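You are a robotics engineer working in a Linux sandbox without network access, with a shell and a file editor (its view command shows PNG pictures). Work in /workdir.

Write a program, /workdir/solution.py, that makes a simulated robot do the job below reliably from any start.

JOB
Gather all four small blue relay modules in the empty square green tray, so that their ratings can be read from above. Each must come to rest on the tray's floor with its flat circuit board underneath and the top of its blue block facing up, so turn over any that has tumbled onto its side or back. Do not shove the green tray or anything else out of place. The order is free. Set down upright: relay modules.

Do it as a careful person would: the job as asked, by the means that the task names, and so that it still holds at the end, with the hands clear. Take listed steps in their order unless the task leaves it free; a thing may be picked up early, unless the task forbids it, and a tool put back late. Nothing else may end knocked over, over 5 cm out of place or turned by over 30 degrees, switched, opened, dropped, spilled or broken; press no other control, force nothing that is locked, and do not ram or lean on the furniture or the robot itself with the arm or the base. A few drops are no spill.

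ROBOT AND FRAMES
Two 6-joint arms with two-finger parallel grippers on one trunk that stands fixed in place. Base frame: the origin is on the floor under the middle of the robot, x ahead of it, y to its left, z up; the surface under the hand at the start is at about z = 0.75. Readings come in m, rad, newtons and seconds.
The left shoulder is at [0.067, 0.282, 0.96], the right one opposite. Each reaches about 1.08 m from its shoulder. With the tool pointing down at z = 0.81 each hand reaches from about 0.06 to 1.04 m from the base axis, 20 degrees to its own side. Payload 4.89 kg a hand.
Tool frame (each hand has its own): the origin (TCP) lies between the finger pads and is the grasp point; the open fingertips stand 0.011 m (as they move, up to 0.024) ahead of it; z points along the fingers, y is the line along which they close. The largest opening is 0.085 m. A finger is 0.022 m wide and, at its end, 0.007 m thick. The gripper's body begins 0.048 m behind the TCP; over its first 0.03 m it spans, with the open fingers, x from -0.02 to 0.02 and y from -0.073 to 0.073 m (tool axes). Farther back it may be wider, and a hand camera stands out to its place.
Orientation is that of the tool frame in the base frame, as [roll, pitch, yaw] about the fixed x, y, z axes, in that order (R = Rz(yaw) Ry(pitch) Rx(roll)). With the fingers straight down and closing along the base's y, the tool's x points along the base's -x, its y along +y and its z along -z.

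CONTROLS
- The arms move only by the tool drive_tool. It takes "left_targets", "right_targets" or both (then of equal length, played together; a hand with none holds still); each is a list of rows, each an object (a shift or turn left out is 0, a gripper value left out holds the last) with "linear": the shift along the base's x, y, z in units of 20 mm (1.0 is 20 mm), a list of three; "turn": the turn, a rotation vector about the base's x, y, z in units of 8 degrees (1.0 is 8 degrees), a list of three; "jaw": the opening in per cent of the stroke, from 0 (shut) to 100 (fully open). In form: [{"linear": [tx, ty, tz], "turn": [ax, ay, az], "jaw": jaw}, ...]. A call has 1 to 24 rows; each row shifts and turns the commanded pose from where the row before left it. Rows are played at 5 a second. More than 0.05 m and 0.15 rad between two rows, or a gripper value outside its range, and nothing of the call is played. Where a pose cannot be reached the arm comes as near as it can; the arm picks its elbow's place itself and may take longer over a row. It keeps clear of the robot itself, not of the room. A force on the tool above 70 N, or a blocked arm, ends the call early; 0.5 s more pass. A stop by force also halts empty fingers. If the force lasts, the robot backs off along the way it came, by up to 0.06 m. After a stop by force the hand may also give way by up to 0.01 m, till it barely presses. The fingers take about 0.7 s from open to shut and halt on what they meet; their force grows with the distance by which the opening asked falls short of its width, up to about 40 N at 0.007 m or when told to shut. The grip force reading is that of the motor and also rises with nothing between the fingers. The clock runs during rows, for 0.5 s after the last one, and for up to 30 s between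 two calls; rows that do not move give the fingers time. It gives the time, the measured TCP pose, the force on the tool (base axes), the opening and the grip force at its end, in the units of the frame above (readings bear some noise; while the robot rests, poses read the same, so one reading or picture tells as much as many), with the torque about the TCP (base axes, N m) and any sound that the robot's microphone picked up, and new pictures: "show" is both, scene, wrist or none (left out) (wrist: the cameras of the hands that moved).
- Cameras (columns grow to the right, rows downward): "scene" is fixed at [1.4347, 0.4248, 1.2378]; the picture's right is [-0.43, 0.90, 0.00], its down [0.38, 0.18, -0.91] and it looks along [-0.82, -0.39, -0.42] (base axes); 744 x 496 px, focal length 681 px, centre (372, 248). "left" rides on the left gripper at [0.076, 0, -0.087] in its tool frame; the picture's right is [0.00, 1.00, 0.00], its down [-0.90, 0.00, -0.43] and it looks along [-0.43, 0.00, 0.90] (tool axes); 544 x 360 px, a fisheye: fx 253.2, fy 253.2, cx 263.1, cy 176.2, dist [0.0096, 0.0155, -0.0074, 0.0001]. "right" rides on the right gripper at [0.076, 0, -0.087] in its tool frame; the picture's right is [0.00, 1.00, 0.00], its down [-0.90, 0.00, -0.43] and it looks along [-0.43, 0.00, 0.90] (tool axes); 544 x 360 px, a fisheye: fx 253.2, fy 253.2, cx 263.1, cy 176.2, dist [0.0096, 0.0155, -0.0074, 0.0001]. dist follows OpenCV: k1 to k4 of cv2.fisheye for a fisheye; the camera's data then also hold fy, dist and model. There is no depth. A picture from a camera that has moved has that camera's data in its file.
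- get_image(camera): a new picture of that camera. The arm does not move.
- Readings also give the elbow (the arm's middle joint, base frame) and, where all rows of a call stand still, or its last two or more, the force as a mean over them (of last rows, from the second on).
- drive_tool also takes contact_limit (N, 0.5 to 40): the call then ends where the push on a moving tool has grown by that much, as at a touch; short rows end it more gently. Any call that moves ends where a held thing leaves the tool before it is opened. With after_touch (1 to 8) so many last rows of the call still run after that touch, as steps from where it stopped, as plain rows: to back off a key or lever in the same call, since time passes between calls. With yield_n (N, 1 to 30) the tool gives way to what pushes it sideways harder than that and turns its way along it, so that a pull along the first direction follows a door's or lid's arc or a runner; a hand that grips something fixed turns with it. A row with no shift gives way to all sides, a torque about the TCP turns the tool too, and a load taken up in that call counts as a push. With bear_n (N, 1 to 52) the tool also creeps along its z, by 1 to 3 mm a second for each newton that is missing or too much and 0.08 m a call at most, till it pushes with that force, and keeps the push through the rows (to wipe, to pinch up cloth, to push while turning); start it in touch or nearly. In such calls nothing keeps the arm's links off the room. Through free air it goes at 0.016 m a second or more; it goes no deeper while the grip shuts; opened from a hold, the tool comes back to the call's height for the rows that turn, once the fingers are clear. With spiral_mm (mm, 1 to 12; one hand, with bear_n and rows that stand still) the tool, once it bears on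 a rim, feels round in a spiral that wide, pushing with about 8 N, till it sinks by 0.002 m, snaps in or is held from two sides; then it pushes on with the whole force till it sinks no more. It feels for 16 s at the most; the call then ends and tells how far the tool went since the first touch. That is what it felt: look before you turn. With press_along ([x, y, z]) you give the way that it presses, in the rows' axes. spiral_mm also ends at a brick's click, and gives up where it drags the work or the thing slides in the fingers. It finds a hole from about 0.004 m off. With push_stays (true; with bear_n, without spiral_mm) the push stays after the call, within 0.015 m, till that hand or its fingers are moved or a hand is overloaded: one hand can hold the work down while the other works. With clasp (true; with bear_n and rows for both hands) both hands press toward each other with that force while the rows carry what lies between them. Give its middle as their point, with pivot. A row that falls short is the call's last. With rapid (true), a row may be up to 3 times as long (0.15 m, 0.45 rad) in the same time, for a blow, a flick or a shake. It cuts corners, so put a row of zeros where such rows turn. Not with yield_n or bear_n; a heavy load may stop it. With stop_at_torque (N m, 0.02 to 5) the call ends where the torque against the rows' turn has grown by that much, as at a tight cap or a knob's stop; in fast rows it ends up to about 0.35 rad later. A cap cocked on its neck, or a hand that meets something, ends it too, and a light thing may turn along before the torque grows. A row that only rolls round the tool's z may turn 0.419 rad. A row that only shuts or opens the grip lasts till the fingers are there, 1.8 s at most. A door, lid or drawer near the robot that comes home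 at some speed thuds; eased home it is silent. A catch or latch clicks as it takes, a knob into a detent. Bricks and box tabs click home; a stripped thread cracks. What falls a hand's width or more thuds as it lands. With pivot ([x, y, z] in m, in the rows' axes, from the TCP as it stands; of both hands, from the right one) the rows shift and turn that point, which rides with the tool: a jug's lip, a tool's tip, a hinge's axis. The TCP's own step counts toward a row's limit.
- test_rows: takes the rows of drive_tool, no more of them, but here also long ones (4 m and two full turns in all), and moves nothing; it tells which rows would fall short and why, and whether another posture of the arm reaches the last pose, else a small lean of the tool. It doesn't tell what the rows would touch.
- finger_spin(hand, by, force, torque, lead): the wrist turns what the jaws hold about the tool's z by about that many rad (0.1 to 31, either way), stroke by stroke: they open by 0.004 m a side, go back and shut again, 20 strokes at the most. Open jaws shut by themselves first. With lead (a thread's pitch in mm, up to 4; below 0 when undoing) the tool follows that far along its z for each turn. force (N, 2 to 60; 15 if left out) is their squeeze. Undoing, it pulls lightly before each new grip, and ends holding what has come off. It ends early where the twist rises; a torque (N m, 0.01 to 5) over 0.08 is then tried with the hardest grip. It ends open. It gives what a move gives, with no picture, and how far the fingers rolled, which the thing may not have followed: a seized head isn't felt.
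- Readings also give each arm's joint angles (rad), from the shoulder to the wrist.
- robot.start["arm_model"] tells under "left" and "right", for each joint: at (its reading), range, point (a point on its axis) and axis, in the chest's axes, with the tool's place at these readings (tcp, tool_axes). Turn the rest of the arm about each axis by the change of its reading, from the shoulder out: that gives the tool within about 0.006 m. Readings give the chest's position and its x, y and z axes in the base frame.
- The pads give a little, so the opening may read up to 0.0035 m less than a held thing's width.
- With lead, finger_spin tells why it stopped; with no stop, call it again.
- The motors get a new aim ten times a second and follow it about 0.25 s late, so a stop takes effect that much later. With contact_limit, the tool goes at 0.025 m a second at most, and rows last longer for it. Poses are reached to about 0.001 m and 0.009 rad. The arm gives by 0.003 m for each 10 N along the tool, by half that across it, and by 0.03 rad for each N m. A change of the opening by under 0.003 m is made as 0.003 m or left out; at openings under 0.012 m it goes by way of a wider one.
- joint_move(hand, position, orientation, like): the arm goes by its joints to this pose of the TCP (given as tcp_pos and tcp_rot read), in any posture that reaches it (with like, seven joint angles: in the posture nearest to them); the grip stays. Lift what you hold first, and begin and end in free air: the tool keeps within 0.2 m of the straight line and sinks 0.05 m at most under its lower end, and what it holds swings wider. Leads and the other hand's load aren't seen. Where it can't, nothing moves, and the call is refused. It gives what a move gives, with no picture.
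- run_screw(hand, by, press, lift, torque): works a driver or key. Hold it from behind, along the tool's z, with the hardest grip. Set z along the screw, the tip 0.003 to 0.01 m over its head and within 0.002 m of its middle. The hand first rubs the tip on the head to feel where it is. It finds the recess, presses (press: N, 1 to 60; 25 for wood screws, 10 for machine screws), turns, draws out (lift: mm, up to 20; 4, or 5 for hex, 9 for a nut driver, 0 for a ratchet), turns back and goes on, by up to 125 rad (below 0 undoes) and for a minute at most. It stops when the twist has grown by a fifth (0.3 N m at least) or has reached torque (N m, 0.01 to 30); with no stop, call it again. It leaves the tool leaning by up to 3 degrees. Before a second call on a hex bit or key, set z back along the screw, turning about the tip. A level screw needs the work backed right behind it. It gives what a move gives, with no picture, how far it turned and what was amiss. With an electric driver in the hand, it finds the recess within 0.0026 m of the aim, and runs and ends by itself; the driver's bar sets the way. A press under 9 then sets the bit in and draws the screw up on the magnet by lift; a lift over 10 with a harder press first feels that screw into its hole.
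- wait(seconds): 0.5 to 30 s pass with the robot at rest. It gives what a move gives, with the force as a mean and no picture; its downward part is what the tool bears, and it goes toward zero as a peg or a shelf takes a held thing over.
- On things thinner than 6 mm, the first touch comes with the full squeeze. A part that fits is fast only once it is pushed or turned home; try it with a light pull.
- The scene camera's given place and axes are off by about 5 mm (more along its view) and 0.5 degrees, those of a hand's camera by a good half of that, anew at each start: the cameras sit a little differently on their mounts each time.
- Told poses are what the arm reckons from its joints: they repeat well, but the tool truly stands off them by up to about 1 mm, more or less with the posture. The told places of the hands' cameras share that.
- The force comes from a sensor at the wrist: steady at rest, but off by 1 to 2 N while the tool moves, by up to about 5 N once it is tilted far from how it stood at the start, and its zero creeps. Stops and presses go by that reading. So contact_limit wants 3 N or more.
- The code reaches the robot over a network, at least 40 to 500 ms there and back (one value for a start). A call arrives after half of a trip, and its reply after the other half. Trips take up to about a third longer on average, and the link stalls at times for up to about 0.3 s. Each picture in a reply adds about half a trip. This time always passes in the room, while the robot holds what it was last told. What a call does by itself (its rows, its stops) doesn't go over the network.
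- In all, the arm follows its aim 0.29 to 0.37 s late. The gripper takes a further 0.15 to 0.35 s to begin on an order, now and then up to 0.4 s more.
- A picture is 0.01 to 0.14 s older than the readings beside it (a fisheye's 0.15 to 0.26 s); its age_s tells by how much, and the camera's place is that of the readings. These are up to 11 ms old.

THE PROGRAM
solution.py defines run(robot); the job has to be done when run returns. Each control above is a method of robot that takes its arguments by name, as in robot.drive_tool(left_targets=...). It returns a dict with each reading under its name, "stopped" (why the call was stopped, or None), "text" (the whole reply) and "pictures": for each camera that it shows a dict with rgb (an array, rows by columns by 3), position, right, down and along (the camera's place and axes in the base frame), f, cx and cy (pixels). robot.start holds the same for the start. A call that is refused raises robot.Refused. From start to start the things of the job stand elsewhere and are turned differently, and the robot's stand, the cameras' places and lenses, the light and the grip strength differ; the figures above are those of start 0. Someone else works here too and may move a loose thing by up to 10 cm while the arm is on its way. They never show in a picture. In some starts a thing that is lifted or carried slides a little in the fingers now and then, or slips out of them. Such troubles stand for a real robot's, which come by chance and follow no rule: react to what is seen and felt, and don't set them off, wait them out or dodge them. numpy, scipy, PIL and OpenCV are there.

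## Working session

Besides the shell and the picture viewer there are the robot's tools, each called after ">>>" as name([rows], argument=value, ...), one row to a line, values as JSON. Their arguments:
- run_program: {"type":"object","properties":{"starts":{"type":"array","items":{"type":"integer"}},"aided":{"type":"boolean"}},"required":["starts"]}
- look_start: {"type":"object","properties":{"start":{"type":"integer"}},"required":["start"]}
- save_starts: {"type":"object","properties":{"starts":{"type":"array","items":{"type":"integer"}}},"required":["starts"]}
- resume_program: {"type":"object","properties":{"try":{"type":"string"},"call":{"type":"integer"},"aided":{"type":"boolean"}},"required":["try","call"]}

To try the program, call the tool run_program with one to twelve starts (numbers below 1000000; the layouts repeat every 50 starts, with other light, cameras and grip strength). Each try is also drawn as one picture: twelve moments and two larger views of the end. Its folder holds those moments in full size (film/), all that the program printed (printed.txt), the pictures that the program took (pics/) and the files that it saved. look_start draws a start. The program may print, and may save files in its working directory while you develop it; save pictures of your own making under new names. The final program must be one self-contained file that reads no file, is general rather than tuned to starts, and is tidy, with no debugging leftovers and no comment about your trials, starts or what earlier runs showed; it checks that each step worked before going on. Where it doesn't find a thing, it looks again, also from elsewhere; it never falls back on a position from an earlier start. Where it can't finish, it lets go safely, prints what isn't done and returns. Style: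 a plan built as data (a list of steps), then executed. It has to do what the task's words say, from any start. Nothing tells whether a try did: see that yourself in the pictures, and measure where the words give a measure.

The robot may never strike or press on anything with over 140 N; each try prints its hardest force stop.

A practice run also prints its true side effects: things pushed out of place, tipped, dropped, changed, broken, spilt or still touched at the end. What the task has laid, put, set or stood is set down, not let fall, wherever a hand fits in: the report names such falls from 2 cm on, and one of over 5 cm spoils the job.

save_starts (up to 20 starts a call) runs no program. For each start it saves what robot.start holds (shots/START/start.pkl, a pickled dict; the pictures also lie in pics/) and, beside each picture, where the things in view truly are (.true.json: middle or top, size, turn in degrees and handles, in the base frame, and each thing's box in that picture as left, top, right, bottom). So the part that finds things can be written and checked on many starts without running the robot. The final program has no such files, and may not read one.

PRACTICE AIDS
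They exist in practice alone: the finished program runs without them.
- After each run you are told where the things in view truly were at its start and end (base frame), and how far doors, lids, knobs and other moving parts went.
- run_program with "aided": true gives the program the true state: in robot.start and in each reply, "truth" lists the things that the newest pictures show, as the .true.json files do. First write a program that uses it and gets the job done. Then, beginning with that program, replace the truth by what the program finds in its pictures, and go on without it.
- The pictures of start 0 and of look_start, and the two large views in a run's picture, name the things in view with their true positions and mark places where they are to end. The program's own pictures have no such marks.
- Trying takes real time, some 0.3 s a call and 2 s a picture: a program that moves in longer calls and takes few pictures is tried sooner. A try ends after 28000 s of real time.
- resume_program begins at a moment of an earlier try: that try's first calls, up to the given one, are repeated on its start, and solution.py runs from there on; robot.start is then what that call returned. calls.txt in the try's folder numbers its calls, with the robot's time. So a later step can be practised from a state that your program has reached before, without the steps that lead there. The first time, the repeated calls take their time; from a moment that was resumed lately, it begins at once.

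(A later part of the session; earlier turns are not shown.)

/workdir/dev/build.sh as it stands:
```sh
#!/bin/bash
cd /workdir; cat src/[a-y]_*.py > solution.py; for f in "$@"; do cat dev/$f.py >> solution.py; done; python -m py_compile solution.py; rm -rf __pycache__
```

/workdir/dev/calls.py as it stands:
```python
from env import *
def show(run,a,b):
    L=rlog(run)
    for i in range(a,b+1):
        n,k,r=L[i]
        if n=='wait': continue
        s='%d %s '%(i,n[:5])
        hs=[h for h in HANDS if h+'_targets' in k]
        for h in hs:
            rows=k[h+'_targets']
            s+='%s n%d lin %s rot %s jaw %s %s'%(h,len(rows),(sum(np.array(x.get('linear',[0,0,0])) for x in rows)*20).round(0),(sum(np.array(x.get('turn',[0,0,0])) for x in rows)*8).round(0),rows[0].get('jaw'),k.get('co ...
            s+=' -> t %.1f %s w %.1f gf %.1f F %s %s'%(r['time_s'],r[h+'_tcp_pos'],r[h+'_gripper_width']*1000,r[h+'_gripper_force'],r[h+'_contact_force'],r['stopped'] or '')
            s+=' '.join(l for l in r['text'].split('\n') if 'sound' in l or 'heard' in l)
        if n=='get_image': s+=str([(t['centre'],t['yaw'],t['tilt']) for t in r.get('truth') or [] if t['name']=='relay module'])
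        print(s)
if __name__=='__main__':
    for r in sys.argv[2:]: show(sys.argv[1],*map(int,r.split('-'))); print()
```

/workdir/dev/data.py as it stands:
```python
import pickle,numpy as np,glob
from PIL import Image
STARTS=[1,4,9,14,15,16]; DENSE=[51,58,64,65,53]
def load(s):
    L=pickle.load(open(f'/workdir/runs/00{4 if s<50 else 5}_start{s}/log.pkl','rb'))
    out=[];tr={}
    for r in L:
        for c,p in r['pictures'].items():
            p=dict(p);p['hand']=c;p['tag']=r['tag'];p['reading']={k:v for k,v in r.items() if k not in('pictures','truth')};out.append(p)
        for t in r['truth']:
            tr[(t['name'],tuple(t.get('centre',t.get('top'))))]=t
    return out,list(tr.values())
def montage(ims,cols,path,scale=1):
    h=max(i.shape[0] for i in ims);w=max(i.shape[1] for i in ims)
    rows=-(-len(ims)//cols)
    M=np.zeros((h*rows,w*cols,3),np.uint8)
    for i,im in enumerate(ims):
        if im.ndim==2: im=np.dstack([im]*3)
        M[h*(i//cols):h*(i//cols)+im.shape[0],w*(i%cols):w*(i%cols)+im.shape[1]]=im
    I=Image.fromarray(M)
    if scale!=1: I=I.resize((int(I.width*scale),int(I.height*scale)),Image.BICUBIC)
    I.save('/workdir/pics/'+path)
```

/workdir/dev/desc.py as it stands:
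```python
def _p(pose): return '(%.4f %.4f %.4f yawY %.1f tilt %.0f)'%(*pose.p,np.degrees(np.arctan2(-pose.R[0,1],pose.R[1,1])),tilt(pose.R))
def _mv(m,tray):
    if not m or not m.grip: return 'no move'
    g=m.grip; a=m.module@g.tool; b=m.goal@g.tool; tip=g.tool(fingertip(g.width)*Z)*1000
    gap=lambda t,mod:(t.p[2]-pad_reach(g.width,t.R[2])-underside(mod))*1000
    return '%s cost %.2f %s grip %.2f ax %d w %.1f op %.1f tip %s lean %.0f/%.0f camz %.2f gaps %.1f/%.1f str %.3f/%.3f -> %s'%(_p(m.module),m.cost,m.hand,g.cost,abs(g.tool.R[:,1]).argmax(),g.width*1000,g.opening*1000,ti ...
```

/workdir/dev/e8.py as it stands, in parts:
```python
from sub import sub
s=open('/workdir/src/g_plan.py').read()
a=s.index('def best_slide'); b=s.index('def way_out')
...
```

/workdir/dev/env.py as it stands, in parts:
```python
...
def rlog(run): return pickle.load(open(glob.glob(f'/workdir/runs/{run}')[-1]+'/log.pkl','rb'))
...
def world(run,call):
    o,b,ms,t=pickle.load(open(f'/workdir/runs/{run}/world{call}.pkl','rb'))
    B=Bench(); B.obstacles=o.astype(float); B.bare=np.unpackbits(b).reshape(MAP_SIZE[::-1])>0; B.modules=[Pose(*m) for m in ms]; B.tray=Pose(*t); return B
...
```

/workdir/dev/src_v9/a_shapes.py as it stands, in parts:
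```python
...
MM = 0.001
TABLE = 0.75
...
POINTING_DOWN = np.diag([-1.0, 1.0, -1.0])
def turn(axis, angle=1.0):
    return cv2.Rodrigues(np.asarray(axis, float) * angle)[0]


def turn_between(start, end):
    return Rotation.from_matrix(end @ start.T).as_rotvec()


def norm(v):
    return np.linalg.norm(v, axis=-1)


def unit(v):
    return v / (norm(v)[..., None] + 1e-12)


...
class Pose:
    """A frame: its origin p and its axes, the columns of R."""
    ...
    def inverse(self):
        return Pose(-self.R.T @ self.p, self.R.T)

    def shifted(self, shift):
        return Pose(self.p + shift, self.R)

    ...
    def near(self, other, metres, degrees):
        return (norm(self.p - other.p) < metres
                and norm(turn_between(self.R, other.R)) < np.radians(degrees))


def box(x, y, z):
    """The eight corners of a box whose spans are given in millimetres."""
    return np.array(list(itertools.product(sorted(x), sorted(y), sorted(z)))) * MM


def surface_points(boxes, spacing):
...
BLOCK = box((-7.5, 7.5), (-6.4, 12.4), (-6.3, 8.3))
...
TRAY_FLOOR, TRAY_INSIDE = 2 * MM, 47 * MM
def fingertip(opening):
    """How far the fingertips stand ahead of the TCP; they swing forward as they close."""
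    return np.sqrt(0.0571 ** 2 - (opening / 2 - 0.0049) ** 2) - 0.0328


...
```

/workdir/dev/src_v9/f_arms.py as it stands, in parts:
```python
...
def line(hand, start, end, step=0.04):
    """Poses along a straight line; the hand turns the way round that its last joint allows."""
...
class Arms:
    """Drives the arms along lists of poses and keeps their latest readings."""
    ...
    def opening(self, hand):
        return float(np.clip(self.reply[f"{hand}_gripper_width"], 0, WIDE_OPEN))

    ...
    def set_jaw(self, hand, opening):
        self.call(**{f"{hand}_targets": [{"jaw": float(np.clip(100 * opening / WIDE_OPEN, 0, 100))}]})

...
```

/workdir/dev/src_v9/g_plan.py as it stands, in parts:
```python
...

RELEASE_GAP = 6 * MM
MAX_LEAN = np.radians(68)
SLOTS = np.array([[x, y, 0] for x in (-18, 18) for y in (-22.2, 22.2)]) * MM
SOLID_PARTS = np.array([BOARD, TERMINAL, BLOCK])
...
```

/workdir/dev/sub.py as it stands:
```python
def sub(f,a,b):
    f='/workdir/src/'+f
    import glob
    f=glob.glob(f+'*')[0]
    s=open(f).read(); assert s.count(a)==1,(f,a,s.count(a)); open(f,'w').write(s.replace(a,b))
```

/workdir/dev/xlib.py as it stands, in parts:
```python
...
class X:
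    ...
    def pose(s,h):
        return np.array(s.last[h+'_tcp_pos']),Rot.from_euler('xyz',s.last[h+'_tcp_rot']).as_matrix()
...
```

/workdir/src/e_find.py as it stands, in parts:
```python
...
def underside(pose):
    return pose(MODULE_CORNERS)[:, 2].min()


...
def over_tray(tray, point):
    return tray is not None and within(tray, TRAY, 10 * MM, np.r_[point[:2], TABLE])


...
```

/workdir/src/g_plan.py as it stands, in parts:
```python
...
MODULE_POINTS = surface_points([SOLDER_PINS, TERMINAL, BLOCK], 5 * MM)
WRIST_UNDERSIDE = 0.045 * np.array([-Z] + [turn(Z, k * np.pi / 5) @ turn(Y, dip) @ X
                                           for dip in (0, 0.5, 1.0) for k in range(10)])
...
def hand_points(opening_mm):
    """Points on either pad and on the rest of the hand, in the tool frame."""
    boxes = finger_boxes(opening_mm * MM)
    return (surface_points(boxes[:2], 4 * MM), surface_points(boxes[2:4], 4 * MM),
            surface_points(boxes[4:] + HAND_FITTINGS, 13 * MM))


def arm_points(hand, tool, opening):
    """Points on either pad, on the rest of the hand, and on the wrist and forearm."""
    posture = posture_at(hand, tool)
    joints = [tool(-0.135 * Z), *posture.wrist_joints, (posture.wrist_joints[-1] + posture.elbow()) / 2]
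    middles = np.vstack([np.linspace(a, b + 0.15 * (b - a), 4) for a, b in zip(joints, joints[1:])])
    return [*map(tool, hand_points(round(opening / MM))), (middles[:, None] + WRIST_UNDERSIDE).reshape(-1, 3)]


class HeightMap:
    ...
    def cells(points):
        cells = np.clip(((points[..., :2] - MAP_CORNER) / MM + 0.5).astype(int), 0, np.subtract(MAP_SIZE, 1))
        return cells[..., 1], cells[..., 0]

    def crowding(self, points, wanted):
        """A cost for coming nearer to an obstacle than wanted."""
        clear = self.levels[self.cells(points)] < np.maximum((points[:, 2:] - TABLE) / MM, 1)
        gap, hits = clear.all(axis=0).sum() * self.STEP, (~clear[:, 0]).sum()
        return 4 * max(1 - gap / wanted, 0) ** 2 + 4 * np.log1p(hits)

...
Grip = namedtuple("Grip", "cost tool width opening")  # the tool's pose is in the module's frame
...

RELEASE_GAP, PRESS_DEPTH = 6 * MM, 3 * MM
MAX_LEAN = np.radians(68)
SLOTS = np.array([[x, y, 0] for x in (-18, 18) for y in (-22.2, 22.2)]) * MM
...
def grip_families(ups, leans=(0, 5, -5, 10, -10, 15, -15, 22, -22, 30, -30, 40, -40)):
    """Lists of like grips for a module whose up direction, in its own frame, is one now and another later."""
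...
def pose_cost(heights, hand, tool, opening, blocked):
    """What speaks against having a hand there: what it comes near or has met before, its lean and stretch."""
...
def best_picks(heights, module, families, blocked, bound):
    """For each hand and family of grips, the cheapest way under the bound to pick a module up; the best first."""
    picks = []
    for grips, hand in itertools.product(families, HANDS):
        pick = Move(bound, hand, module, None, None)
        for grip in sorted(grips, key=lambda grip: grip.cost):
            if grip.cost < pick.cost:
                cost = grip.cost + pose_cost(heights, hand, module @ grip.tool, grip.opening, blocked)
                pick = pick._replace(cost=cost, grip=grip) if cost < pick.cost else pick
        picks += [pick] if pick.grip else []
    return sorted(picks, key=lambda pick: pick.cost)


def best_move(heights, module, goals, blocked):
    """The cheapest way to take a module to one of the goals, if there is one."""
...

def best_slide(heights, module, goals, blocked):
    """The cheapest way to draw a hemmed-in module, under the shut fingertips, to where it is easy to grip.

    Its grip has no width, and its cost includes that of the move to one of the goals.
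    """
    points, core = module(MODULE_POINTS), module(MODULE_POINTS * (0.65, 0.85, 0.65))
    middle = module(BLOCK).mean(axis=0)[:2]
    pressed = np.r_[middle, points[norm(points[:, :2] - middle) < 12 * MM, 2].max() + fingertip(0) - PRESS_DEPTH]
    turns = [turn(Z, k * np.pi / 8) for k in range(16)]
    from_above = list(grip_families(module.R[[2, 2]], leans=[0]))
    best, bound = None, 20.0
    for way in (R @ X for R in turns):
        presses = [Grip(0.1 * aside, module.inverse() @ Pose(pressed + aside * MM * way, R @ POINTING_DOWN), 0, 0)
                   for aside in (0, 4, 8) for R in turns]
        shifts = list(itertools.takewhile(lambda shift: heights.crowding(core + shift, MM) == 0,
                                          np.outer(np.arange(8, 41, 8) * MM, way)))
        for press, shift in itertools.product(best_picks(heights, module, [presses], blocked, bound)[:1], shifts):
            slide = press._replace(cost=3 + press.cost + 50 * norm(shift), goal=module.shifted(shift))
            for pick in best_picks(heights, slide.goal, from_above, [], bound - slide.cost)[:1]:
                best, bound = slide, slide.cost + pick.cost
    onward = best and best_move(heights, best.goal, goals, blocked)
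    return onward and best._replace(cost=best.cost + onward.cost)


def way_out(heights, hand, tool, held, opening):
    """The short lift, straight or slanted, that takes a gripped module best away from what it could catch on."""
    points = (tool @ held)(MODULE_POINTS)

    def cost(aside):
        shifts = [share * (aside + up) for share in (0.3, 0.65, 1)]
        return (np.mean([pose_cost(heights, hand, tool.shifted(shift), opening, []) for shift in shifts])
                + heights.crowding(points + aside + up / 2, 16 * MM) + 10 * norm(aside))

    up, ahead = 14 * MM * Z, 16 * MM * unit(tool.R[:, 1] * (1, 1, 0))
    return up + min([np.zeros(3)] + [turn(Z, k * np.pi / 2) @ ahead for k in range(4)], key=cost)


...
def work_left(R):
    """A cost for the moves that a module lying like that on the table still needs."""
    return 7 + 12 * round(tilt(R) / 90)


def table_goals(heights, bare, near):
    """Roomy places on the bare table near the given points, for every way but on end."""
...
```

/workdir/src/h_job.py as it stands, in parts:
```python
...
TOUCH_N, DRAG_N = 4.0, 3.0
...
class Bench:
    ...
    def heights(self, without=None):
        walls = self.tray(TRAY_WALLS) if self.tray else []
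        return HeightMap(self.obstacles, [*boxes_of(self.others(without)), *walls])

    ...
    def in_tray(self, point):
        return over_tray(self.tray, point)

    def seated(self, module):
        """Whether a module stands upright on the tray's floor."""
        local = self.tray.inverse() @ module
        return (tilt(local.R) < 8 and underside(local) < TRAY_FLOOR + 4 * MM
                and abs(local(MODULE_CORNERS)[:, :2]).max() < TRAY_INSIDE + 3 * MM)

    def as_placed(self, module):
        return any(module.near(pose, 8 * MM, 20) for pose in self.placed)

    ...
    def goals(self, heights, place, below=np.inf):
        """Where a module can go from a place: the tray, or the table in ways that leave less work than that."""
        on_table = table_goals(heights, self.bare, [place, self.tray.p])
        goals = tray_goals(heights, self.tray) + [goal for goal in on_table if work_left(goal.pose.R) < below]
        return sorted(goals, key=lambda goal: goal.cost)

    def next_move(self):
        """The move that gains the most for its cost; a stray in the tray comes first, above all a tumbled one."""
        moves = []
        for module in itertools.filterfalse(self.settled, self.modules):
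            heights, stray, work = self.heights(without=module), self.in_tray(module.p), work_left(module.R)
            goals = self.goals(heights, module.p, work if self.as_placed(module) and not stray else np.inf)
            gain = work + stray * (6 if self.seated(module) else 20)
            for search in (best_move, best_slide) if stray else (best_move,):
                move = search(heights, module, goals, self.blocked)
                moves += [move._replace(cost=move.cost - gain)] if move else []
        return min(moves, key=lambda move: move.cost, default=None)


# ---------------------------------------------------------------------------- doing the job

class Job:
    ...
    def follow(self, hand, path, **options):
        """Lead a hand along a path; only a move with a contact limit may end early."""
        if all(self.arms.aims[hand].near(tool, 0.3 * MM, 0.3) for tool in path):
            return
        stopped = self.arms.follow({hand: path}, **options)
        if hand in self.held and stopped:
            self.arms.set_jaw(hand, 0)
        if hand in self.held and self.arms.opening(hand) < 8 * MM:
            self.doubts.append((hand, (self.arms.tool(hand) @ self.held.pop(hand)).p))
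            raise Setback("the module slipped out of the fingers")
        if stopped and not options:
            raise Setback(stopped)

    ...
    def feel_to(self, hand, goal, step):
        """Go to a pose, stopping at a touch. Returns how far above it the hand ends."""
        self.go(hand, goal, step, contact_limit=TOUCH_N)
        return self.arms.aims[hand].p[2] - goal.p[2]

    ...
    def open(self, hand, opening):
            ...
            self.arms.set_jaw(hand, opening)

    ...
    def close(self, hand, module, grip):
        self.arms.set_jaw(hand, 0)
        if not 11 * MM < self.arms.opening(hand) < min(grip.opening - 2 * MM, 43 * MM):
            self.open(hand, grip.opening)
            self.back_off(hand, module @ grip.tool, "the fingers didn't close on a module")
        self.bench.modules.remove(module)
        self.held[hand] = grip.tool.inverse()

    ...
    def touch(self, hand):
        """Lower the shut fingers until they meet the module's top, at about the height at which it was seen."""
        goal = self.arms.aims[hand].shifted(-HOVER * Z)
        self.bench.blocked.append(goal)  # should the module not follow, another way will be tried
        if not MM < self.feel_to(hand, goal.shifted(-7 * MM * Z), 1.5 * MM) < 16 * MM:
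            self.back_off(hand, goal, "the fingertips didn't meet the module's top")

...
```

```bash
cd /workdir/dev && grep -h " touch \| drag " ../runs/014_start{66,2,7}/notes.txt | cut -c1-100; cat > t41.py <<'E'
from env import *
import re,collections
W=collections.defaultdict(list); D=[]
for run in sorted(glob.glob('/workdir/runs/0[01][478]_*')):
    if not glob.glob(run+'/notes.txt') or '004' in run: continue
    L=rlog(run.split('/')[-1]); w=None; base=None
    for l in open(run+'/notes.txt'):
        m=re.search(r'MOVE.* ax (\d) w ([\d.]+).*lean (\d+)/(\d+)',l)
        if m: w=m.groups()
        m=re.search(r'^ *(\d+).* close (\w+) .* w ([\d.]+)',l)
        if m:
            W[w[:2]].append(float(m[3])); c=int(m[1]); h=m[2]
            b=[r for n,k,r in L[:c] if n=='wait'][-1]; a=[r for n,k,r in L[c:] if n=='wait']
            if a and w[2]=='0' and w[3]=='0' and a[0][h+'_gripper_width']<0.05: D.append(round(a[0][h+'_contact_force'][2]-b[h+'_contact_force'][2],2))
for k,v in W.items(): print(k,sorted(collections.Counter(v).items()))
print(sorted(D))
print([r['left_contact_force'] for n,k,r in L if n=='wait'][20:36])
E
python t41.py
```

```text
 398   653 touch left tcp [0.6559 0.1914 0.7943] w 0.0 F [0.0, -0.1, 0.5] stop
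 399   656 drag left tcp [0.6386 0.1751 0.7943] w 0.0 F [0.9, 0.6, 2.7] 
('0', '15.0') [(15.2, 30), (15.3, 11), (15.5, 12), (15.6, 18)]
('1', '30.3') [(30.7, 6), (30.8, 13), (30.9, 3)]
('2', '16.0') [(15.6, 1), (18.0, 1), (18.1, 1), (19.9, 1)]
('1', '39.0') [(38.6, 1), (38.7, 1), (38.8, 1), (38.9, 1), (40.7, 3)]
('0', '17.0') [(17.0, 1)]
[-1.9, -1.4, -1.2, -1.2, -1.1, -1.0, -1.0, -0.9, -0.7, -0.6, -0.6, -0.6, -0.6, -0.5, -0.4, -0.4, -0.4, -0.3, -0.3, -0.3, -0.3, -0.2, -0.2, -0.1, -0.1, 0.0, 0.0, 0.1, 0.1, 0.2, 0.2, 0.2, 0.3, 0.3, 0.3, 0.4, 0.5, 0.7, 0.7]
[[-0.1, 0.3, 0.4], [-0.1, -0.3, -0.2], [0.4, 0.1, 0.2], [0.4, 0.4, -0.1], [-0.2, 0.0, 0.2], [0.1, 0.0, 0.3], [0.7, 0.2, 0.1], [0.1, 0.0, -0.4], [0.2, 0.2, 0.0], [0.0, -0.3, 0.7], [0.6, -0.1, 0.4], [0.6, 0.2, 0.2], [-0.4, 0.0, 0.6], [0.1, -0.1, 0.4], [0.3, 0.8, -0.1], [0.1, -0.2, 0.0]]
```

```bash
cd /workdir/dev && cat > e9.py <<'E'
from sub import sub
sub('g_','''def arm_points(''','''def swept_points(width, opening):
    """Points in the room that the pads cross as they close, in the tool frame."""
    spans = np.outer((-1, 1), np.arange(width, opening, 4 * MM) / 2).ravel()
    depths = fingertip(width) - np.array([2, 10, 18]) * MM
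    return np.reshape(list(itertools.product((-8 * MM, 0, 8 * MM), spans, depths)), (-1, 3))


def arm_points(''')
sub('g_','''    def crowding(self, points, wanted):''','''    def is_free(self, points):
        return (self.levels[self.cells(points)][:, 0] < np.maximum((points[:, 2] - TABLE) / MM, 1)).all()

    def crowding(self, points, wanted):''')
sub('g_','''            if grip.cost < pick.cost:
                cost = grip.cost + pose_cost(heights, hand, module @ grip.tool, grip.opening, blocked)
''','''            tool = module @ grip.tool
            if grip.cost < pick.cost and heights.is_free(tool(swept_points(grip.width, grip.opening))):
                cost = grip.cost + pose_cost(heights, hand, tool, grip.opening, blocked)
''')
s=open('/workdir/src/g_plan.py').read()
a=s.index('def best_slide'); b=s.index('def way_out')
s=s[:a]+'''def presses_on(heights, module):
    """Grips of no width: ways to set the shut fingertips on a module's top, best well clear of all else."""
    points, middle = module(MODULE_POINTS), module(BLOCK).mean(axis=0)[:2]
    top = np.r_[middle, points[norm(points[:, :2] - middle) < 12 * MM, 2].max()]
    asides = [np.zeros(3)] + [distance * MM * R @ X for distance in (4, 8) for R in HEADINGS]
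    for aside, R in itertools.product(asides, HEADINGS):
        tool = Pose(top + aside + (fingertip(0) - 3 * MM) * Z, R @ POINTING_DOWN)
        cost = 100 * norm(aside) + 3 * heights.crowding(tool(np.vstack(hand_points(0)[:2])), 8 * MM)
        yield Grip(cost, module.inverse() @ tool, 0, 0)


def best_slide(heights, module, goals, blocked):
    """The cheapest way to drag a hemmed-in module to where it is easy to grip, with the cost of the move from there."""
    core = module(MODULE_POINTS * (0.65, 0.85, 0.65))
    from_above = list(grip_families(module.R[[2, 2]], leans=[0]))
    best, bound = None, 25.0
    for press, R in itertools.product(best_picks(heights, module, [list(presses_on(heights, module))], blocked, 10)[:1],
                                      HEADINGS):
        for shift in np.outer(np.arange(8, 41, 8) * MM, R @ X):
            if not heights.is_free(core + shift):
                break
            end = module.shifted(shift)
            cost = 1 + press.cost + 50 * norm(shift) + pose_cost(heights, press.hand, end @ press.grip.tool, 0, [])
            for pick in best_picks(heights, end, from_above, [], bound - cost)[:1]:
                best, bound = press._replace(cost=cost, goal=end), cost + pick.cost
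    onward = best and best_move(heights, best.goal, goals, blocked)
    return onward and best._replace(cost=best.cost + onward.cost)


'''+s[b:]
open('/workdir/src/g_plan.py','w').write(s)
sub('g_','''RELEASE_GAP, PRESS_DEPTH = 6 * MM, 3 * MM
''','''RELEASE_GAP = 6 * MM
HEADINGS = [turn(Z, k * np.pi / 8) for k in range(16)]
''')
sub('h_','''        if not 11 * MM < self.arms.opening(hand) < min(grip.opening - 2 * MM, 43 * MM):''','''        if abs(self.arms.opening(hand) - grip.width) > 3.5 * MM:''')
sub('h_',"the fingers didn't close on a module","the fingers didn't close to the module's width")
sub('h_','''        if hand in self.held and stopped:
''','''        if hand not in self.held and "held thing" in (stopped or ""):  # a loss that the robot noticed late
            stopped = self.arms.follow({hand: path}, **options)
        if hand in self.held and stopped:
''')
E
python e9.py; cat > t39.py <<'E'
from env import *
for run,c in [('008_start66',326),('014_start66',616),('014_start111',460),('014_start111',486),('014_start111',688)]:
  B=world(run,c); print(run,c)
  for m in B.modules:
    if B.in_tray(m.p) and not B.seated(m):
        print('  ',[_p(B.tray.inverse()@m) for m in B.modules])
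        H=B.heights(without=m); G=B.goals(H,m.p)
        t=time.time(); mv=best_move(H,m,G,[]); print(_mv(mv,B.tray)[40:],'%.0fs'%(time.time()-t))
        t=time.time(); mv=best_slide(H,m,G,[]); print(_mv(mv,B.tray)[40:],'%.0fs'%(time.time()-t))
        if mv: print('     ',(B.tray.inverse()@m@mv.grip.tool).p, _mv(best_move(H,mv.goal,G,[]),B.tray)[40:])
E
export OMP_NUM_THREADS=1; python t39.py; python calls.py 014_start111 486-486
cat > s_drag.py <<'E'

def run(robot):
    arms=Arms(robot); h='left'
    def go(t,step=0.04,**o):
        s=arms.follow({h:line(h,arms.aims[h],t,step)},**o); r=arms.reply
        print('t %.1f'%r['time_s'],r[h+'_tcp_pos'],r[h+'_contact_force'],bool(s))
    def tr():
        r=robot.get_image(camera='scene')
        T=[t for t in r['truth'] if 'centre' in t and (t['name']=='pin tray' or t['name']=='relay module' and t['tilt']>20)]
        print('    ',[(t['name'][:5],t['centre'],t['yaw'],t['tilt']) for t in T]); return T
    a=arms.aims[h]; arms.set_jaw(h,0); T=tr()
    R=min((turn(Z,np.pi/4+k*np.pi/2)@POINTING_DOWN for k in (0,2)),key=lambda R:norm(turn_between(R,a.R)))
    d=unit(np.array([1.,1,0])); inward=unit(np.array([-1.,1,0]))
    for n,s in ((1.5,1),(3,-1),(5,1),(8,-1)):
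        c=[t for t in T if t['name']=='relay module'][0]['centre']
        p=np.array([c[0],c[1],0.769+fingertip(0)])+0.004*inward
        go(Pose(p+0.03*Z,R)); go(Pose(p-0.005*Z,R),1.5*MM,contact_limit=4)
        go(arms.aims[h].shifted(0.012*d*s),2*MM,bear_n=n)
        go(arms.aims[h].shifted(0.08*Z)); T=tr()
E
./build.sh s_drag
```

```text
008_start66 326
   ['(0.0126 0.0293 0.0109 yawY -67.5 tilt 180)', '(-0.0191 -0.0213 0.0106 yawY -0.3 tilt 0)', '(0.0169 -0.0231 0.0104 yawY -0.6 tilt 0)', '(-0.0959 -0.1180 0.0087 yawY -166.6 tilt 0)']
80) cost 61.35 left grip 5.13 ax 1 w 39.0 op 46.0 tip [ 1.   0.  -2.3] lean 43/43 camz 0.68 gaps 3.1/-0.3 str 0.551/0.426 -> (0.6900 0.2950 0.7581 yawY -60.0 tilt 94) 3s
80) cost 36.53 left grip 0.40 ax 1 w 0.0 op 0.0 tip [-2.8  0.2 -5.7] lean 0/0 camz 0.00 gaps 14.0/14.0 str 0.534/0.519 -> (0.0012 0.0180 0.0109 yawY -67.5 tilt 180) 5s
      [0.0138 0.0268 0.0407] 80) cost 33.20 left grip 0.39 ax 1 w 39.0 op 54.0 tip [0. 0. 2.] lean 0/0 camz -0.00 gaps 6.3/6.3 str 0.518/0.532 -> (0.6900 0.2950 0.7583 yawY -0.0 tilt 180)
014_start66 616
   ['(0.0170 0.0226 0.0087 yawY -179.7 tilt 0)', '(-0.0250 -0.0204 0.0087 yawY -170.3 tilt 0)', '(0.0159 -0.0220 0.0087 yawY -1.1 tilt 0)', '(0.0381 -0.0260 0.0081 yawY 179.6 tilt 94)']
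) cost 91.57 left grip 6.30 ax 2 w 9.9 op 16.9 tip [ 6.  -9.9 -2.8] lean 40/40 camz -0.64 gaps 6.4/6.4 str 0.638/0.371 -> (0.6900 0.2950 0.7581 yawY -90.0 tilt 94) 2s
 0s
014_start111 460
   ['(-0.0189 -0.0232 0.0087 yawY -0.0 tilt 0)', '(0.0144 -0.0204 0.0087 yawY 0.3 tilt 0)', '(-0.0181 0.0222 0.0104 yawY 0.4 tilt 0)', '(0.0372 -0.0157 0.0081 yawY 178.6 tilt 94)']
) cost 57.28 left grip 1.50 ax 1 w 39.0 op 46.0 tip [-3.7  0.  -3.2] lean 0/0 camz -0.00 gaps 4.6/4.6 str 0.633/0.656 -> (0.8100 0.2500 0.7581 yawY 180.0 tilt 94) 2s
 0s
014_start111 486
   ['(-0.0180 0.0219 0.0102 yawY 0.1 tilt 0)', '(-0.0185 -0.0235 0.0107 yawY -0.3 tilt 0)', '(0.0145 -0.0211 0.0108 yawY 0.0 tilt 0)', '(0.0373 -0.0159 0.0096 yawY 179.0 tilt 94)']
) cost 60.89 left grip 2.60 ax 1 w 39.0 op 46.0 tip [-2.9  0.  -2.6] lean 22/22 camz -0.37 gaps 1.2/1.2 str 0.540/0.564 -> (0.8100 0.2500 0.7581 yawY 180.0 tilt 94) 2s
 0s
014_start111 688
   ['(-0.0186 -0.0235 0.0106 yawY -0.2 tilt 0)', '(-0.0182 0.0219 0.0103 yawY 0.2 tilt 0)', '(0.0144 -0.0224 0.0107 yawY -0.1 tilt 0)', '(0.0359 -0.0091 0.0097 yawY 179.1 tilt 94)']
) cost 28.08 left grip 2.14 ax 1 w 39.0 op 46.0 tip [-0.7  0.  -7.7] lean 30/30 camz 0.50 gaps 2.4/2.4 str 0.779/0.580 -> (0.8100 0.2500 0.7581 yawY -60.0 tilt 94) 2s
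) cost 37.04 left grip 7.15 ax 2 w 0.0 op 0.0 tip [6.2 6.7 2.1] lean 0/0 camz 0.00 gaps 14.1/14.1 str 0.648/0.647 -> (0.0209 0.0280 0.0097 yawY 179.1 tilt 94) 3s
      [ 0.0384 -0.0158  0.0399] ) cost 23.90 left grip 1.06 ax 2 w 16.0 op 23.0 tip [-1.  13.5  0.3] lean 4/4 camz -0.00 gaps 6.0/6.0 str 0.660/0.651 -> (0.8100 0.2500 0.7581 yawY 90.0 tilt 94)
486 get_i [([0.671, 0.102, 0.761], -45.0, 0), ([0.697, 0.08, 0.761], -45.0, 0), ([0.716, 0.068, 0.76], -46.0, 94), ([0.704, 0.134, 0.761], -45.0, 0)]
```

```bash
cd /workdir/dev && cat > e10.py <<'E'
from sub import sub
sub('g_','''for distance in (4, 8) for R in HEADINGS]''','''for distance in (3, 6, 9) for R in HEADINGS]''')
sub('g_','''        tool = Pose(top + aside + (fingertip(0) - 3 * MM) * Z, R @ POINTING_DOWN)
        cost = 100 * norm(aside) + 3 * heights.crowding(tool(np.vstack(hand_points(0)[:2])), 8 * MM)
''','''        tool = Pose(top + aside + fingertip(0) * Z, R @ POINTING_DOWN)
        cost = (norm(aside) / (7 * MM)) ** 2 + 3 * heights.crowding(tool(SHUT_TIPS), 10 * MM)
''')
sub('g_','''WRIST_UNDERSIDE =''','''SHUT_TIPS = surface_points([box((-11, 11), (-7, 7), (0, 1))], 3 * MM) + fingertip(0) * Z
WRIST_UNDERSIDE =''')
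sub('h_','''        if not MM < self.feel_to(hand, goal.shifted(-7 * MM * Z), 1.5 * MM) < 16 * MM:''','''        if not MM < self.feel_to(hand, goal.shifted(-8 * MM * Z), 1.5 * MM) < 14 * MM:''')
s=open('/workdir/src/h_job.py').read()
a=s.index('    def next_move'); b=s.index('# ---------------------------------------------------------------------------- doing')
s=s[:a]+'''    def best_step(self, modules):
        """The move or slide of one of these modules that gains the most, with its cost less that gain."""
        moves = []
        for module in modules:
            heights, stray, work = self.heights(without=module), self.in_tray(module.p), work_left(module.R)
            goals = self.goals(heights, module.p, work if self.as_placed(module) and not stray else np.inf)
            for search in (best_move, best_slide) if stray else (best_move,):
                move = search(heights, module, goals, self.blocked)
                moves += [move._replace(cost=move.cost - work - 6 * stray)] if move else []
        return min(moves, key=lambda move: move.cost, default=None)

    def next_move(self):
        """A module that has tumbled in the tray comes first; if it is hemmed in, its neighbour has to make room."""
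        tumbled = [module for module in self.modules if self.in_tray(module.p) and not self.seated(module)]
        move = self.best_step(tumbled or itertools.filterfalse(self.settled, self.modules))
        if tumbled and (move is None or move.cost > 14) and any(map(self.seated, self.modules)):
            neighbour = min(filter(self.seated, self.modules), key=lambda module: norm(module.p - tumbled[0].p))
            heights = self.heights(without=neighbour)
            return best_move(heights, neighbour, table_goals(heights, self.bare, [self.tray.p]), self.blocked) or move
        return move


'''+s[b:]
open('/workdir/src/h_job.py','w').write(s)
E
python e10.py; echo "  print('NEXT',_mv(B.next_move(),B.tray))" >> t39.py; export OMP_NUM_THREADS=1; python t39.py | grep -v "^   \['" | cut -c1-210
```

```text
008_start66 326
80) cost 61.35 left grip 5.13 ax 1 w 39.0 op 46.0 tip [ 1.   0.  -2.3] lean 43/43 camz 0.68 gaps 3.1/-0.3 str 0.551/0.426 -> (0.6900 0.2950 0.7581 yawY -60.0 tilt 94) 3s
80) cost 36.24 left grip 0.18 ax 0 w 0.0 op 0.0 tip [-1.1  0.2 -8.7] lean 0/0 camz 0.00 gaps 17.0/17.0 str 0.535/0.520 -> (0.0012 0.0180 0.0109 yawY -67.5 tilt 180) 5s
      [0.0132 0.0283 0.0437] 80) cost 33.20 left grip 0.39 ax 1 w 39.0 op 54.0 tip [0. 0. 2.] lean 0/0 camz -0.00 gaps 6.3/6.3 str 0.518/0.532 -> (0.6900 0.2950 0.7583 yawY -0.0 tilt 180)
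NEXT (0.6603 0.1892 0.7609 yawY -112.2 tilt 180) cost -0.76 left grip 0.18 ax 0 w 0.0 op 0.0 tip [-1.1  0.2 -8.7] lean 0/0 camz 0.00 gaps 17.0/17.0 str 0.535/0.520 -> (0.0012 0.0180 0.0109 yawY -67.5 tilt 180)
014_start66 616
) cost 91.57 left grip 6.30 ax 2 w 9.9 op 16.9 tip [ 6.  -9.9 -2.8] lean 40/40 camz -0.64 gaps 6.4/6.4 str 0.638/0.371 -> (0.6900 0.2950 0.7581 yawY -90.0 tilt 94) 2s
 0s
NEXT (0.6257 0.1500 0.7587 yawY -44.9 tilt 0) cost 18.24 left grip 8.04 ax 1 w 18.8 op 25.8 tip [0.  3.  4.5] lean 0/0 camz 0.00 gaps 13.2/13.2 str 0.518/0.532 -> (0.6900 0.2950 0.7587 yawY -0.0 tilt 0)
014_start111 460
) cost 57.28 left grip 1.50 ax 1 w 39.0 op 46.0 tip [-3.7  0.  -3.2] lean 0/0 camz -0.00 gaps 4.6/4.6 str 0.633/0.656 -> (0.8100 0.2500 0.7581 yawY 180.0 tilt 94) 2s
) cost 30.94 right grip 2.10 ax 2 w 0.0 op 0.0 tip [ 8.9  3.1 -2.6] lean 0/0 camz 0.00 gaps 17.1/17.1 str 0.707/0.723 -> (0.0373 0.0003 0.0081 yawY 178.6 tilt 94) 2s
      [ 0.0352 -0.0187  0.0412] ) cost 25.39 left grip 0.60 ax 1 w 39.0 op 54.0 tip [-3.7  0.  -3.2] lean 0/0 camz -0.00 gaps 4.6/4.6 str 0.638/0.656 -> (0.8100 0.2500 0.7581 yawY 180.0 tilt 94)
NEXT (0.7169 0.0669 0.7581 yawY 133.8 tilt 94) cost 5.94 right grip 2.10 ax 2 w 0.0 op 0.0 tip [ 8.9  3.1 -2.6] lean 0/0 camz 0.00 gaps 17.1/17.1 str 0.707/0.723 -> (0.0373 0.0003 0.0081 yawY 178.6 tilt 94)
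014_start111 486
) cost 60.89 left grip 2.60 ax 1 w 39.0 op 46.0 tip [-2.9  0.  -2.6] lean 22/22 camz -0.37 gaps 1.2/1.2 str 0.540/0.564 -> (0.8100 0.2500 0.7581 yawY 180.0 tilt 94) 2s
 0s
NEXT (0.6969 0.0801 0.7608 yawY -44.8 tilt 0) cost 17.96 left grip 7.14 ax 1 w 18.8 op 33.8 tip [0.  3.  4.5] lean 0/0 camz 0.00 gaps 13.2/13.2 str 0.614/0.660 -> (0.8100 0.2500 0.7587 yawY -0.0 tilt 0)
014_start111 688
) cost 28.08 left grip 2.14 ax 1 w 39.0 op 46.0 tip [-0.7  0.  -7.7] lean 30/30 camz 0.50 gaps 2.4/2.4 str 0.779/0.580 -> (0.8100 0.2500 0.7581 yawY -60.0 tilt 94) 2s
) cost 30.22 left grip 2.10 ax 2 w 0.0 op 0.0 tip [ 8.9  4.2 -2.4] lean 0/0 camz 0.00 gaps 17.1/17.1 str 0.645/0.644 -> (0.0209 0.0280 0.0097 yawY 179.1 tilt 94) 3s
      [ 0.0341 -0.0132  0.0429] ) cost 23.90 left grip 1.06 ax 2 w 16.0 op 23.0 tip [-1.  13.5  0.3] lean 4/4 camz -0.00 gaps 6.0/6.0 str 0.660/0.651 -> (0.8100 0.2500 0.7581 yawY 90.0 tilt 94)
NEXT (0.7430 0.0953 0.7597 yawY 134.6 tilt 94) cost 3.08 left grip 2.14 ax 1 w 39.0 op 46.0 tip [-0.7  0.  -7.7] lean 30/30 camz 0.50 gaps 2.4/2.4 str 0.779/0.580 -> (0.8100 0.2500 0.7581 yawY -60.0 tilt 94)
```

>>> resume_program(try="014_start111", call=460, aided=true)

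```text
start 111: the program ran to its end; ended at 846 s after 22 calls; force stops 0; side effects: relay tipped; picture: runs/015_start111/film.png
truly, at the start (base frame, m): relay module middle [0.876, -0.283, 0.762], turned -51.0 degrees; pin tray top [0.7, 0.106, 0.752], turned -135.0 degrees; relay module middle [0.642, -0.025, 0.758], turned -139.0 degrees; relay module middle [0.824, 0.329, 0.759], turned -65.0 degrees; relay module middle [0.538, 0.004, 0.759], turned -86.0 degrees; steel ball middle [0.549, -0.649, 0.798], turned -135.0 degrees; taped coil middle [0.552, -0.625, 0.789], turned -98.0 degrees; sensor wire middle [0.617, -0.646, 0.792]; sensor wire middle [0.616, -0.659, 0.791]; sensor wire middle [0.496, -0.428, 0.754]; sensor wire middle [0.504, -0.428, 0.755]; speckled track curve middle [0.589, -0.759, 0.787], turned -135.0 degrees; coil lead middle [0.524, -0.415, 0.754]; charcoal track curve middle [0.631, -0.507, 0.783], turned -135.0 degrees; coil lead middle [0.513, -0.408, 0.752]; jumper pin middle [0.652, -0.639, 0.77], turned 5.0 degrees
truly, at the end (base frame, m): relay module middle [0.671, 0.097, 0.761], turned -45.0 degrees; pin tray top [0.7, 0.101, 0.752], turned -135.0 degrees; relay module middle [0.696, 0.076, 0.761], turned -45.0 degrees; relay module middle [0.717, 0.064, 0.76], turned -45.0 degrees; relay module middle [0.703, 0.13, 0.761], turned -45.0 degrees; pin tray middle [0.7, 0.101, 0.76], turned -135.0 degrees; banana plug middle [0.821, -0.025, 0.77], turned -135.0 degrees; volts dial middle [0.857, 0.0, 0.805], turned to 0.0 degrees (shut -120.0, open 120.0); banana plug middle [0.835, -0.012, 0.77], turned -135.0 degrees; power lead middle [0.79, -0.084, 0.786]; power lead middle [0.784,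 -0.093, 0.788]; arm switch middle [0.712, -0.115, 0.8], turned to 8.0 degrees (shut 8.0, open -8.0); supply power switch middle [0.892, 0.028, 0.78], turned to 8.0 degrees (shut 8.0, open -8.0); auto switch middle [0.688, -0.139, 0.8], turned to 8.0 degrees (shut 8.0, open -8.0); driver power plug middle [0.762, -0.162, 0.817], turned -135.0 degrees; sensor circuit board middle [0.923, 0.103, 0.758], turned -135.0 degrees
truly, parts that move: pulse dial turns from -120 (shut) to 120 (open) degrees: -60 at the start, -60 to -60 on the way, -60 at the end; fire button slides from 0 (shut) to 2 (open) mm: -0 at the start, -0 to -0 on the way, -0 at the end; auto switch turns from 8 (shut) to -8 (open) degrees: 8 at the start, 8 to 8 on the way, 8 at the end; arm switch turns from 8 (shut) to -8 (open) degrees: 8 at the start, 8 to 8 on the way, 8 at the end; pliers handle turns from 0 (shut) to 30 (open) degrees: 0 at the start, 0 to 0 on the way, 0 at the end; volts dial turns from -120 (shut) to 120 (open) degrees: 0 at the start, 0 to 0 on the way, 0 at the end; front long box flap turns from 0 (shut) to 190 (open) degrees: 229 at the start, 229 to 229 on the way, 229 at the end; soldering station power switch turns from 8 (shut) to -8 (open) degrees: 8 at the start, 8 to 8 on the way, 8 at the end
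     [('relay', [0.716, 0.068, 0.76], -46.0, 94), ('pin t', [0.701, 0.105, 0.76], -135.0, 0)]
t 804.4 [0.7133, 0.0702, 0.8225] [-0.2, -0.8, 0.1] False
t 810.1 [0.7138, 0.0702, 0.7932] [0.7, -1.2, 1.9] True
t 812.2 [0.7218, 0.0778, 0.7928] [0.6, -1.6, 2.7] False
t 813.5 [0.722, 0.0791, 0.8722] [0.2, -0.6, 0.1] False
     [('relay', [0.723, 0.073, 0.76], -46.0, 94), ('pin t', [0.702, 0.106, 0.76], -135.0, 0)]
t 815.2 [0.72, 0.0759, 0.8227] [0.8, -0.9, 0.6] False
t 820.6 [0.7205, 0.0758, 0.7928] [0.2, -0.9, 1.8] True
t 822.7 [0.712, 0.0679, 0.7929] [1.8, -0.7, 3.2] False
t 824.0 [0.7118, 0.0674, 0.8714] [0.1, -1.3, -0.2] False
     [('relay', [0.715, 0.065, 0.76], -46.0, 94), ('pin t', [0.701, 0.106, 0.76], -135.0, 0)]
t 825.8 [0.7118, 0.0678, 0.823] [0.6, -0.1, 0.3] False
t 831.3 [0.712, 0.0683, 0.793] [0.6, -0.9, 1.6] True
t 833.5 [0.7207, 0.0757, 0.7929] [-0.8, -1.7, 3.8] False
t 834.8 [0.7203, 0.0766, 0.8706] [0.5, -0.6, 0.1] False
     [('relay', [0.724, 0.072, 0.76], -45.0, 94), ('pin t', [0.705, 0.108, 0.76], -135.0, 0)]
t 836.5 [0.7216, 0.0747, 0.822] [0.8, -0.9, 0.6] False
t 841.9 [0.7213, 0.075, 0.7928] [0.6, -1.0, 2.1] True
t 844.0 [0.7141, 0.0672, 0.7922] [1.8, 0.6, 6.7] False
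t 845.4 [0.7129, 0.0664, 0.869] [0.3, -1.0, 0.0] False
     [('relay', [0.717, 0.064, 0.76], -45.0, 94), ('pin t', [0.7, 0.101, 0.76], -135.0, 0)]
```

```bash
cd /workdir/dev && cat > e11.py <<'E'
from sub import sub
sub('g_','''    for press, R in itertools.product(best_picks(heights, module, [list(presses_on(heights, module))], blocked, 10)[:1],
                                      HEADINGS):
        for shift in np.outer(np.arange(8, 41, 8) * MM, R @ X):''','''    presses = best_picks(heights, module, [list(presses_on(heights, module))], blocked, 12)
    for press, R in itertools.product(presses[:1], HEADINGS):
        for shift in np.outer((8, 16, 24), R @ X) * MM:''')
sub('h_','TOUCH_N, DRAG_N = 4.0, 3.0','TOUCH_N, DRAG_N = 4.0, 2.0')
sub('h_','''            for search in (best_move, best_slide) if stray else (best_move,):''','''            for search in (best_move, best_slide) if stray and tray_stays else (best_move,):''')
sub('h_','''        moves = []
        for module in modules:
''','''        moves, tray_stays = [], self.tray.near(self.first_tray, 20 * MM, 12)  # a slide can take the tray along
        for module in modules:
''')
sub('h_','''        self.tray = None
''','''        self.tray = self.first_tray = None
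''')
sub('h_','''        self.tray = tray
''','''        self.tray, self.first_tray = tray, self.first_tray or tray
''')
sub('e_','''underside(pose) - TABLE
''','''underside(pose) - TABLE - TRAY_FLOOR * over_tray(tray, pose.p)
''')
E
python e11.py; ./build.sh desc trace drop rec; grep -h "MOVE\|!!\|DROP" ../runs/014_start{2,7}/notes.txt | cut -c1-215 | grep -v "grip 0.02 ax 0 w 15.0 op 30.0 tip \[ 0.   3.  -2.5\] lean 0/0.*0.0222 0.0107"
```

```text
 107   145 !! centre_over_module: the module doesn't show where it was
 199   304 DROP 1
 214   318 MOVE (0.6415 0.1722 0.7601 yawY -25.5 tilt 94) cost -18.37 left grip 0.08 ax 2 w 16.0 op 31.0 tip [1.  9.  0.3] lean 4/4 camz -0.00 gaps 6.0/6.0 str 0.542/0.611 -> (0.7500 0.2650 0.7581 yawY -90.0 tilt 94
 245   377 MOVE (0.5705 0.0458 0.7581 yawY 41.2 tilt 94) cost -3.57 left grip 5.26 ax 1 w 30.3 op 45.3 tip [ 4.3 -2.7 -0.7] lean 57/37 camz 0.84 gaps 3.2/1.3 str 0.517/0.230 -> (0.4500 0.1150 0.7587 yawY 150.0 tilt 
 257   394 MOVE (0.5709 0.0455 0.7581 yawY 41.2 tilt 94) cost -3.57 left grip 5.26 ax 1 w 30.3 op 45.3 tip [ 4.3 -2.7 -0.7] lean 57/37 camz 0.84 gaps 3.2/1.3 str 0.517/0.230 -> (0.4500 0.1150 0.7587 yawY 150.0 tilt 
 326   508 MOVE (0.7509 0.2649 0.7581 yawY -90.0 tilt 94) cost -2.66 left grip 5.64 ax 1 w 30.3 op 45.3 tip [-3.4 -2.7  0.3] lean 52/42 camz 0.79 gaps 2.8/1.6 str 0.674/0.577 -> (0.7500 0.2650 0.7587 yawY -90.0 tilt
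 375   605 DROP 2
 390   619 MOVE (0.6535 0.1890 0.7613 yawY -46.1 tilt 0) cost -4.42 left grip 0.00 ax 0 w 0.0 op 0.0 tip [-0.   3.   5.3] lean 0/0 camz 0.00 gaps 14.0/14.0 str 0.529/0.519 -> (0.0085 0.0019 0.0113 yawY -1.3 tilt 0)
 416   673 MOVE (0.6359 0.1728 0.7608 yawY -46.1 tilt 0) cost -9.54 left grip 1.03 ax 0 w 15.0 op 22.0 tip [ 0.  -1.5 -4. ] lean 0/0 camz 0.00 gaps 4.7/4.7 str 0.516/0.517 -> (0.0180 -0.0222 0.0107 yawY -0.0 tilt 0)
 425   705 !! lower: the fingers met something before they were around the module
 440   720 MOVE (0.6360 0.1727 0.7613 yawY -46.5 tilt 0) cost -9.26 left grip 1.23 ax 0 w 15.0 op 22.0 tip [ 0.  -1.2 -3.1] lean 5/5 camz 0.09 gaps 4.6/4.6 str 0.506/0.527 -> (0.0180 -0.0222 0.0107 yawY 180.0 tilt 0
 477   793 MOVE (0.8057 -0.2115 0.7587 yawY -50.8 tilt 0) cost -1.51 right grip 0.69 ax 0 w 15.0 op 30.0 tip [ 0.  -1.  -2.2] lean 10/10 camz -0.17 gaps 4.6/4.6 str 0.621/0.691 -> (0.0180 0.0222 0.0107 yawY 0.0 tilt
 495   826 MOVE (0.8054 -0.2119 0.7617 yawY -51.0 tilt 0) cost -2.71 right grip 1.17 ax 0 w 15.0 op 30.0 tip [ 0.  -1.  -1.3] lean 15/15 camz -0.26 gaps 4.5/4.5 str 0.601/0.669 -> (0.0180 0.0222 0.0107 yawY 0.0 tilt
 513   861 DROP 3
 137   191 MOVE (0.4082 -0.0651 0.7587 yawY -66.5 tilt 0) cost -5.45 right grip 0.51 ax 0 w 15.0 op 30.0 tip [ 0.  -4.5 -4. ] lean 0/0 camz 0.00 gaps 4.7/4.7 str 0.379/0.684 -> (-0.0180 0.0222 0.0107 yawY -0.0 tilt 
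 154   226 MOVE (0.4068 -0.0654 0.7587 yawY -66.6 tilt 0) cost -5.90 right grip 0.51 ax 0 w 15.0 op 30.0 tip [ 0.  -4.5 -4. ] lean 0/0 camz 0.00 gaps 4.7/4.7 str 0.378/0.684 -> (-0.0180 0.0222 0.0107 yawY -0.0 tilt 
 172   266 DROP 1
 186   281 MOVE (0.5804 0.1775 0.7583 yawY -87.6 tilt 180) cost -6.83 left grip 2.43 ax 1 w 39.0 op 54.0 tip [-1.3  0.  -1.8] lean 53/33 camz 0.80 gaps 1.3/0.9 str 0.397/0.424 -> (0.6900 0.2200 0.7581 yawY 180.0 til
 201   316 MOVE (0.5805 0.1776 0.7583 yawY -87.5 tilt 180) cost -6.83 left grip 2.43 ax 1 w 39.0 op 54.0 tip [-1.3  0.  -1.8] lean 53/33 camz 0.80 gaps 1.3/0.9 str 0.397/0.424 -> (0.6900 0.2200 0.7581 yawY 180.0 til
 238   385 MOVE (0.8070 -0.2825 0.7622 yawY -50.8 tilt 0) cost -4.44 right grip 0.92 ax 0 w 15.0 op 30.0 tip [ 0.  -4.1 -3.4] lean 5/5 camz -0.09 gaps 4.4/4.4 str 0.626/0.661 -> (-0.0180 0.0222 0.0107 yawY 0.0 tilt 
 254   411 MOVE (0.8059 -0.2854 0.7622 yawY -51.0 tilt 0) cost -4.06 right grip 0.51 ax 0 w 15.0 op 30.0 tip [ 0.  -4.5 -4. ] lean 0/0 camz 0.00 gaps 4.7/4.7 str 0.645/0.684 -> (-0.0180 0.0222 0.0107 yawY 0.0 tilt 0
 293   480 MOVE (0.5726 -0.0246 0.7581 yawY 40.8 tilt 94) cost -3.81 left grip 5.26 ax 1 w 30.3 op 45.3 tip [ 4.3 -2.7 -0.7] lean 57/37 camz 0.84 gaps 3.2/1.3 str 0.575/0.330 -> (0.5100 0.0400 0.7587 yawY 150.0 tilt
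 311   512 MOVE (0.5713 -0.0243 0.7581 yawY 40.6 tilt 94) cost -3.81 left grip 5.26 ax 1 w 30.3 op 45.3 tip [ 4.3 -2.7 -0.7] lean 57/37 camz 0.84 gaps 3.2/1.3 str 0.573/0.330 -> (0.5100 0.0400 0.7587 yawY 150.0 tilt
 368   612 DROP 2
 382   627 MOVE (0.5974 0.1265 0.7675 yawY -135.3 tilt 115) cost -14.05 left grip 2.04 ax 2 w 16.0 op 31.0 tip [ -0.7 -10.7   0.3] lean 57/37 camz 0.72 gaps 10.3/1.0 str 0.428/0.317 -> (0.5100 0.0550 0.7581 yawY -12
 424   708 MOVE (0.5143 0.0513 0.7581 yawY -113.4 tilt 94) cost -3.99 left grip 5.13 ax 1 w 30.3 op 45.3 tip [-3.1 -2.7  0.2] lean 57/37 camz 0.84 gaps 1.9/2.2 str 0.578/0.322 -> (0.5100 0.0550 0.7587 yawY -30.0 til
 527   880 MOVE (0.6927 0.2177 0.7581 yawY 179.6 tilt 94) cost -3.05 left grip 5.64 ax 1 w 30.3 op 45.3 tip [ 3.4 -2.7  0.3] lean 52/42 camz 0.79 gaps 2.8/1.6 str 0.795/0.393 -> (0.6900 0.2200 0.7587 yawY 150.0 tilt
 579   972 DROP 3
```

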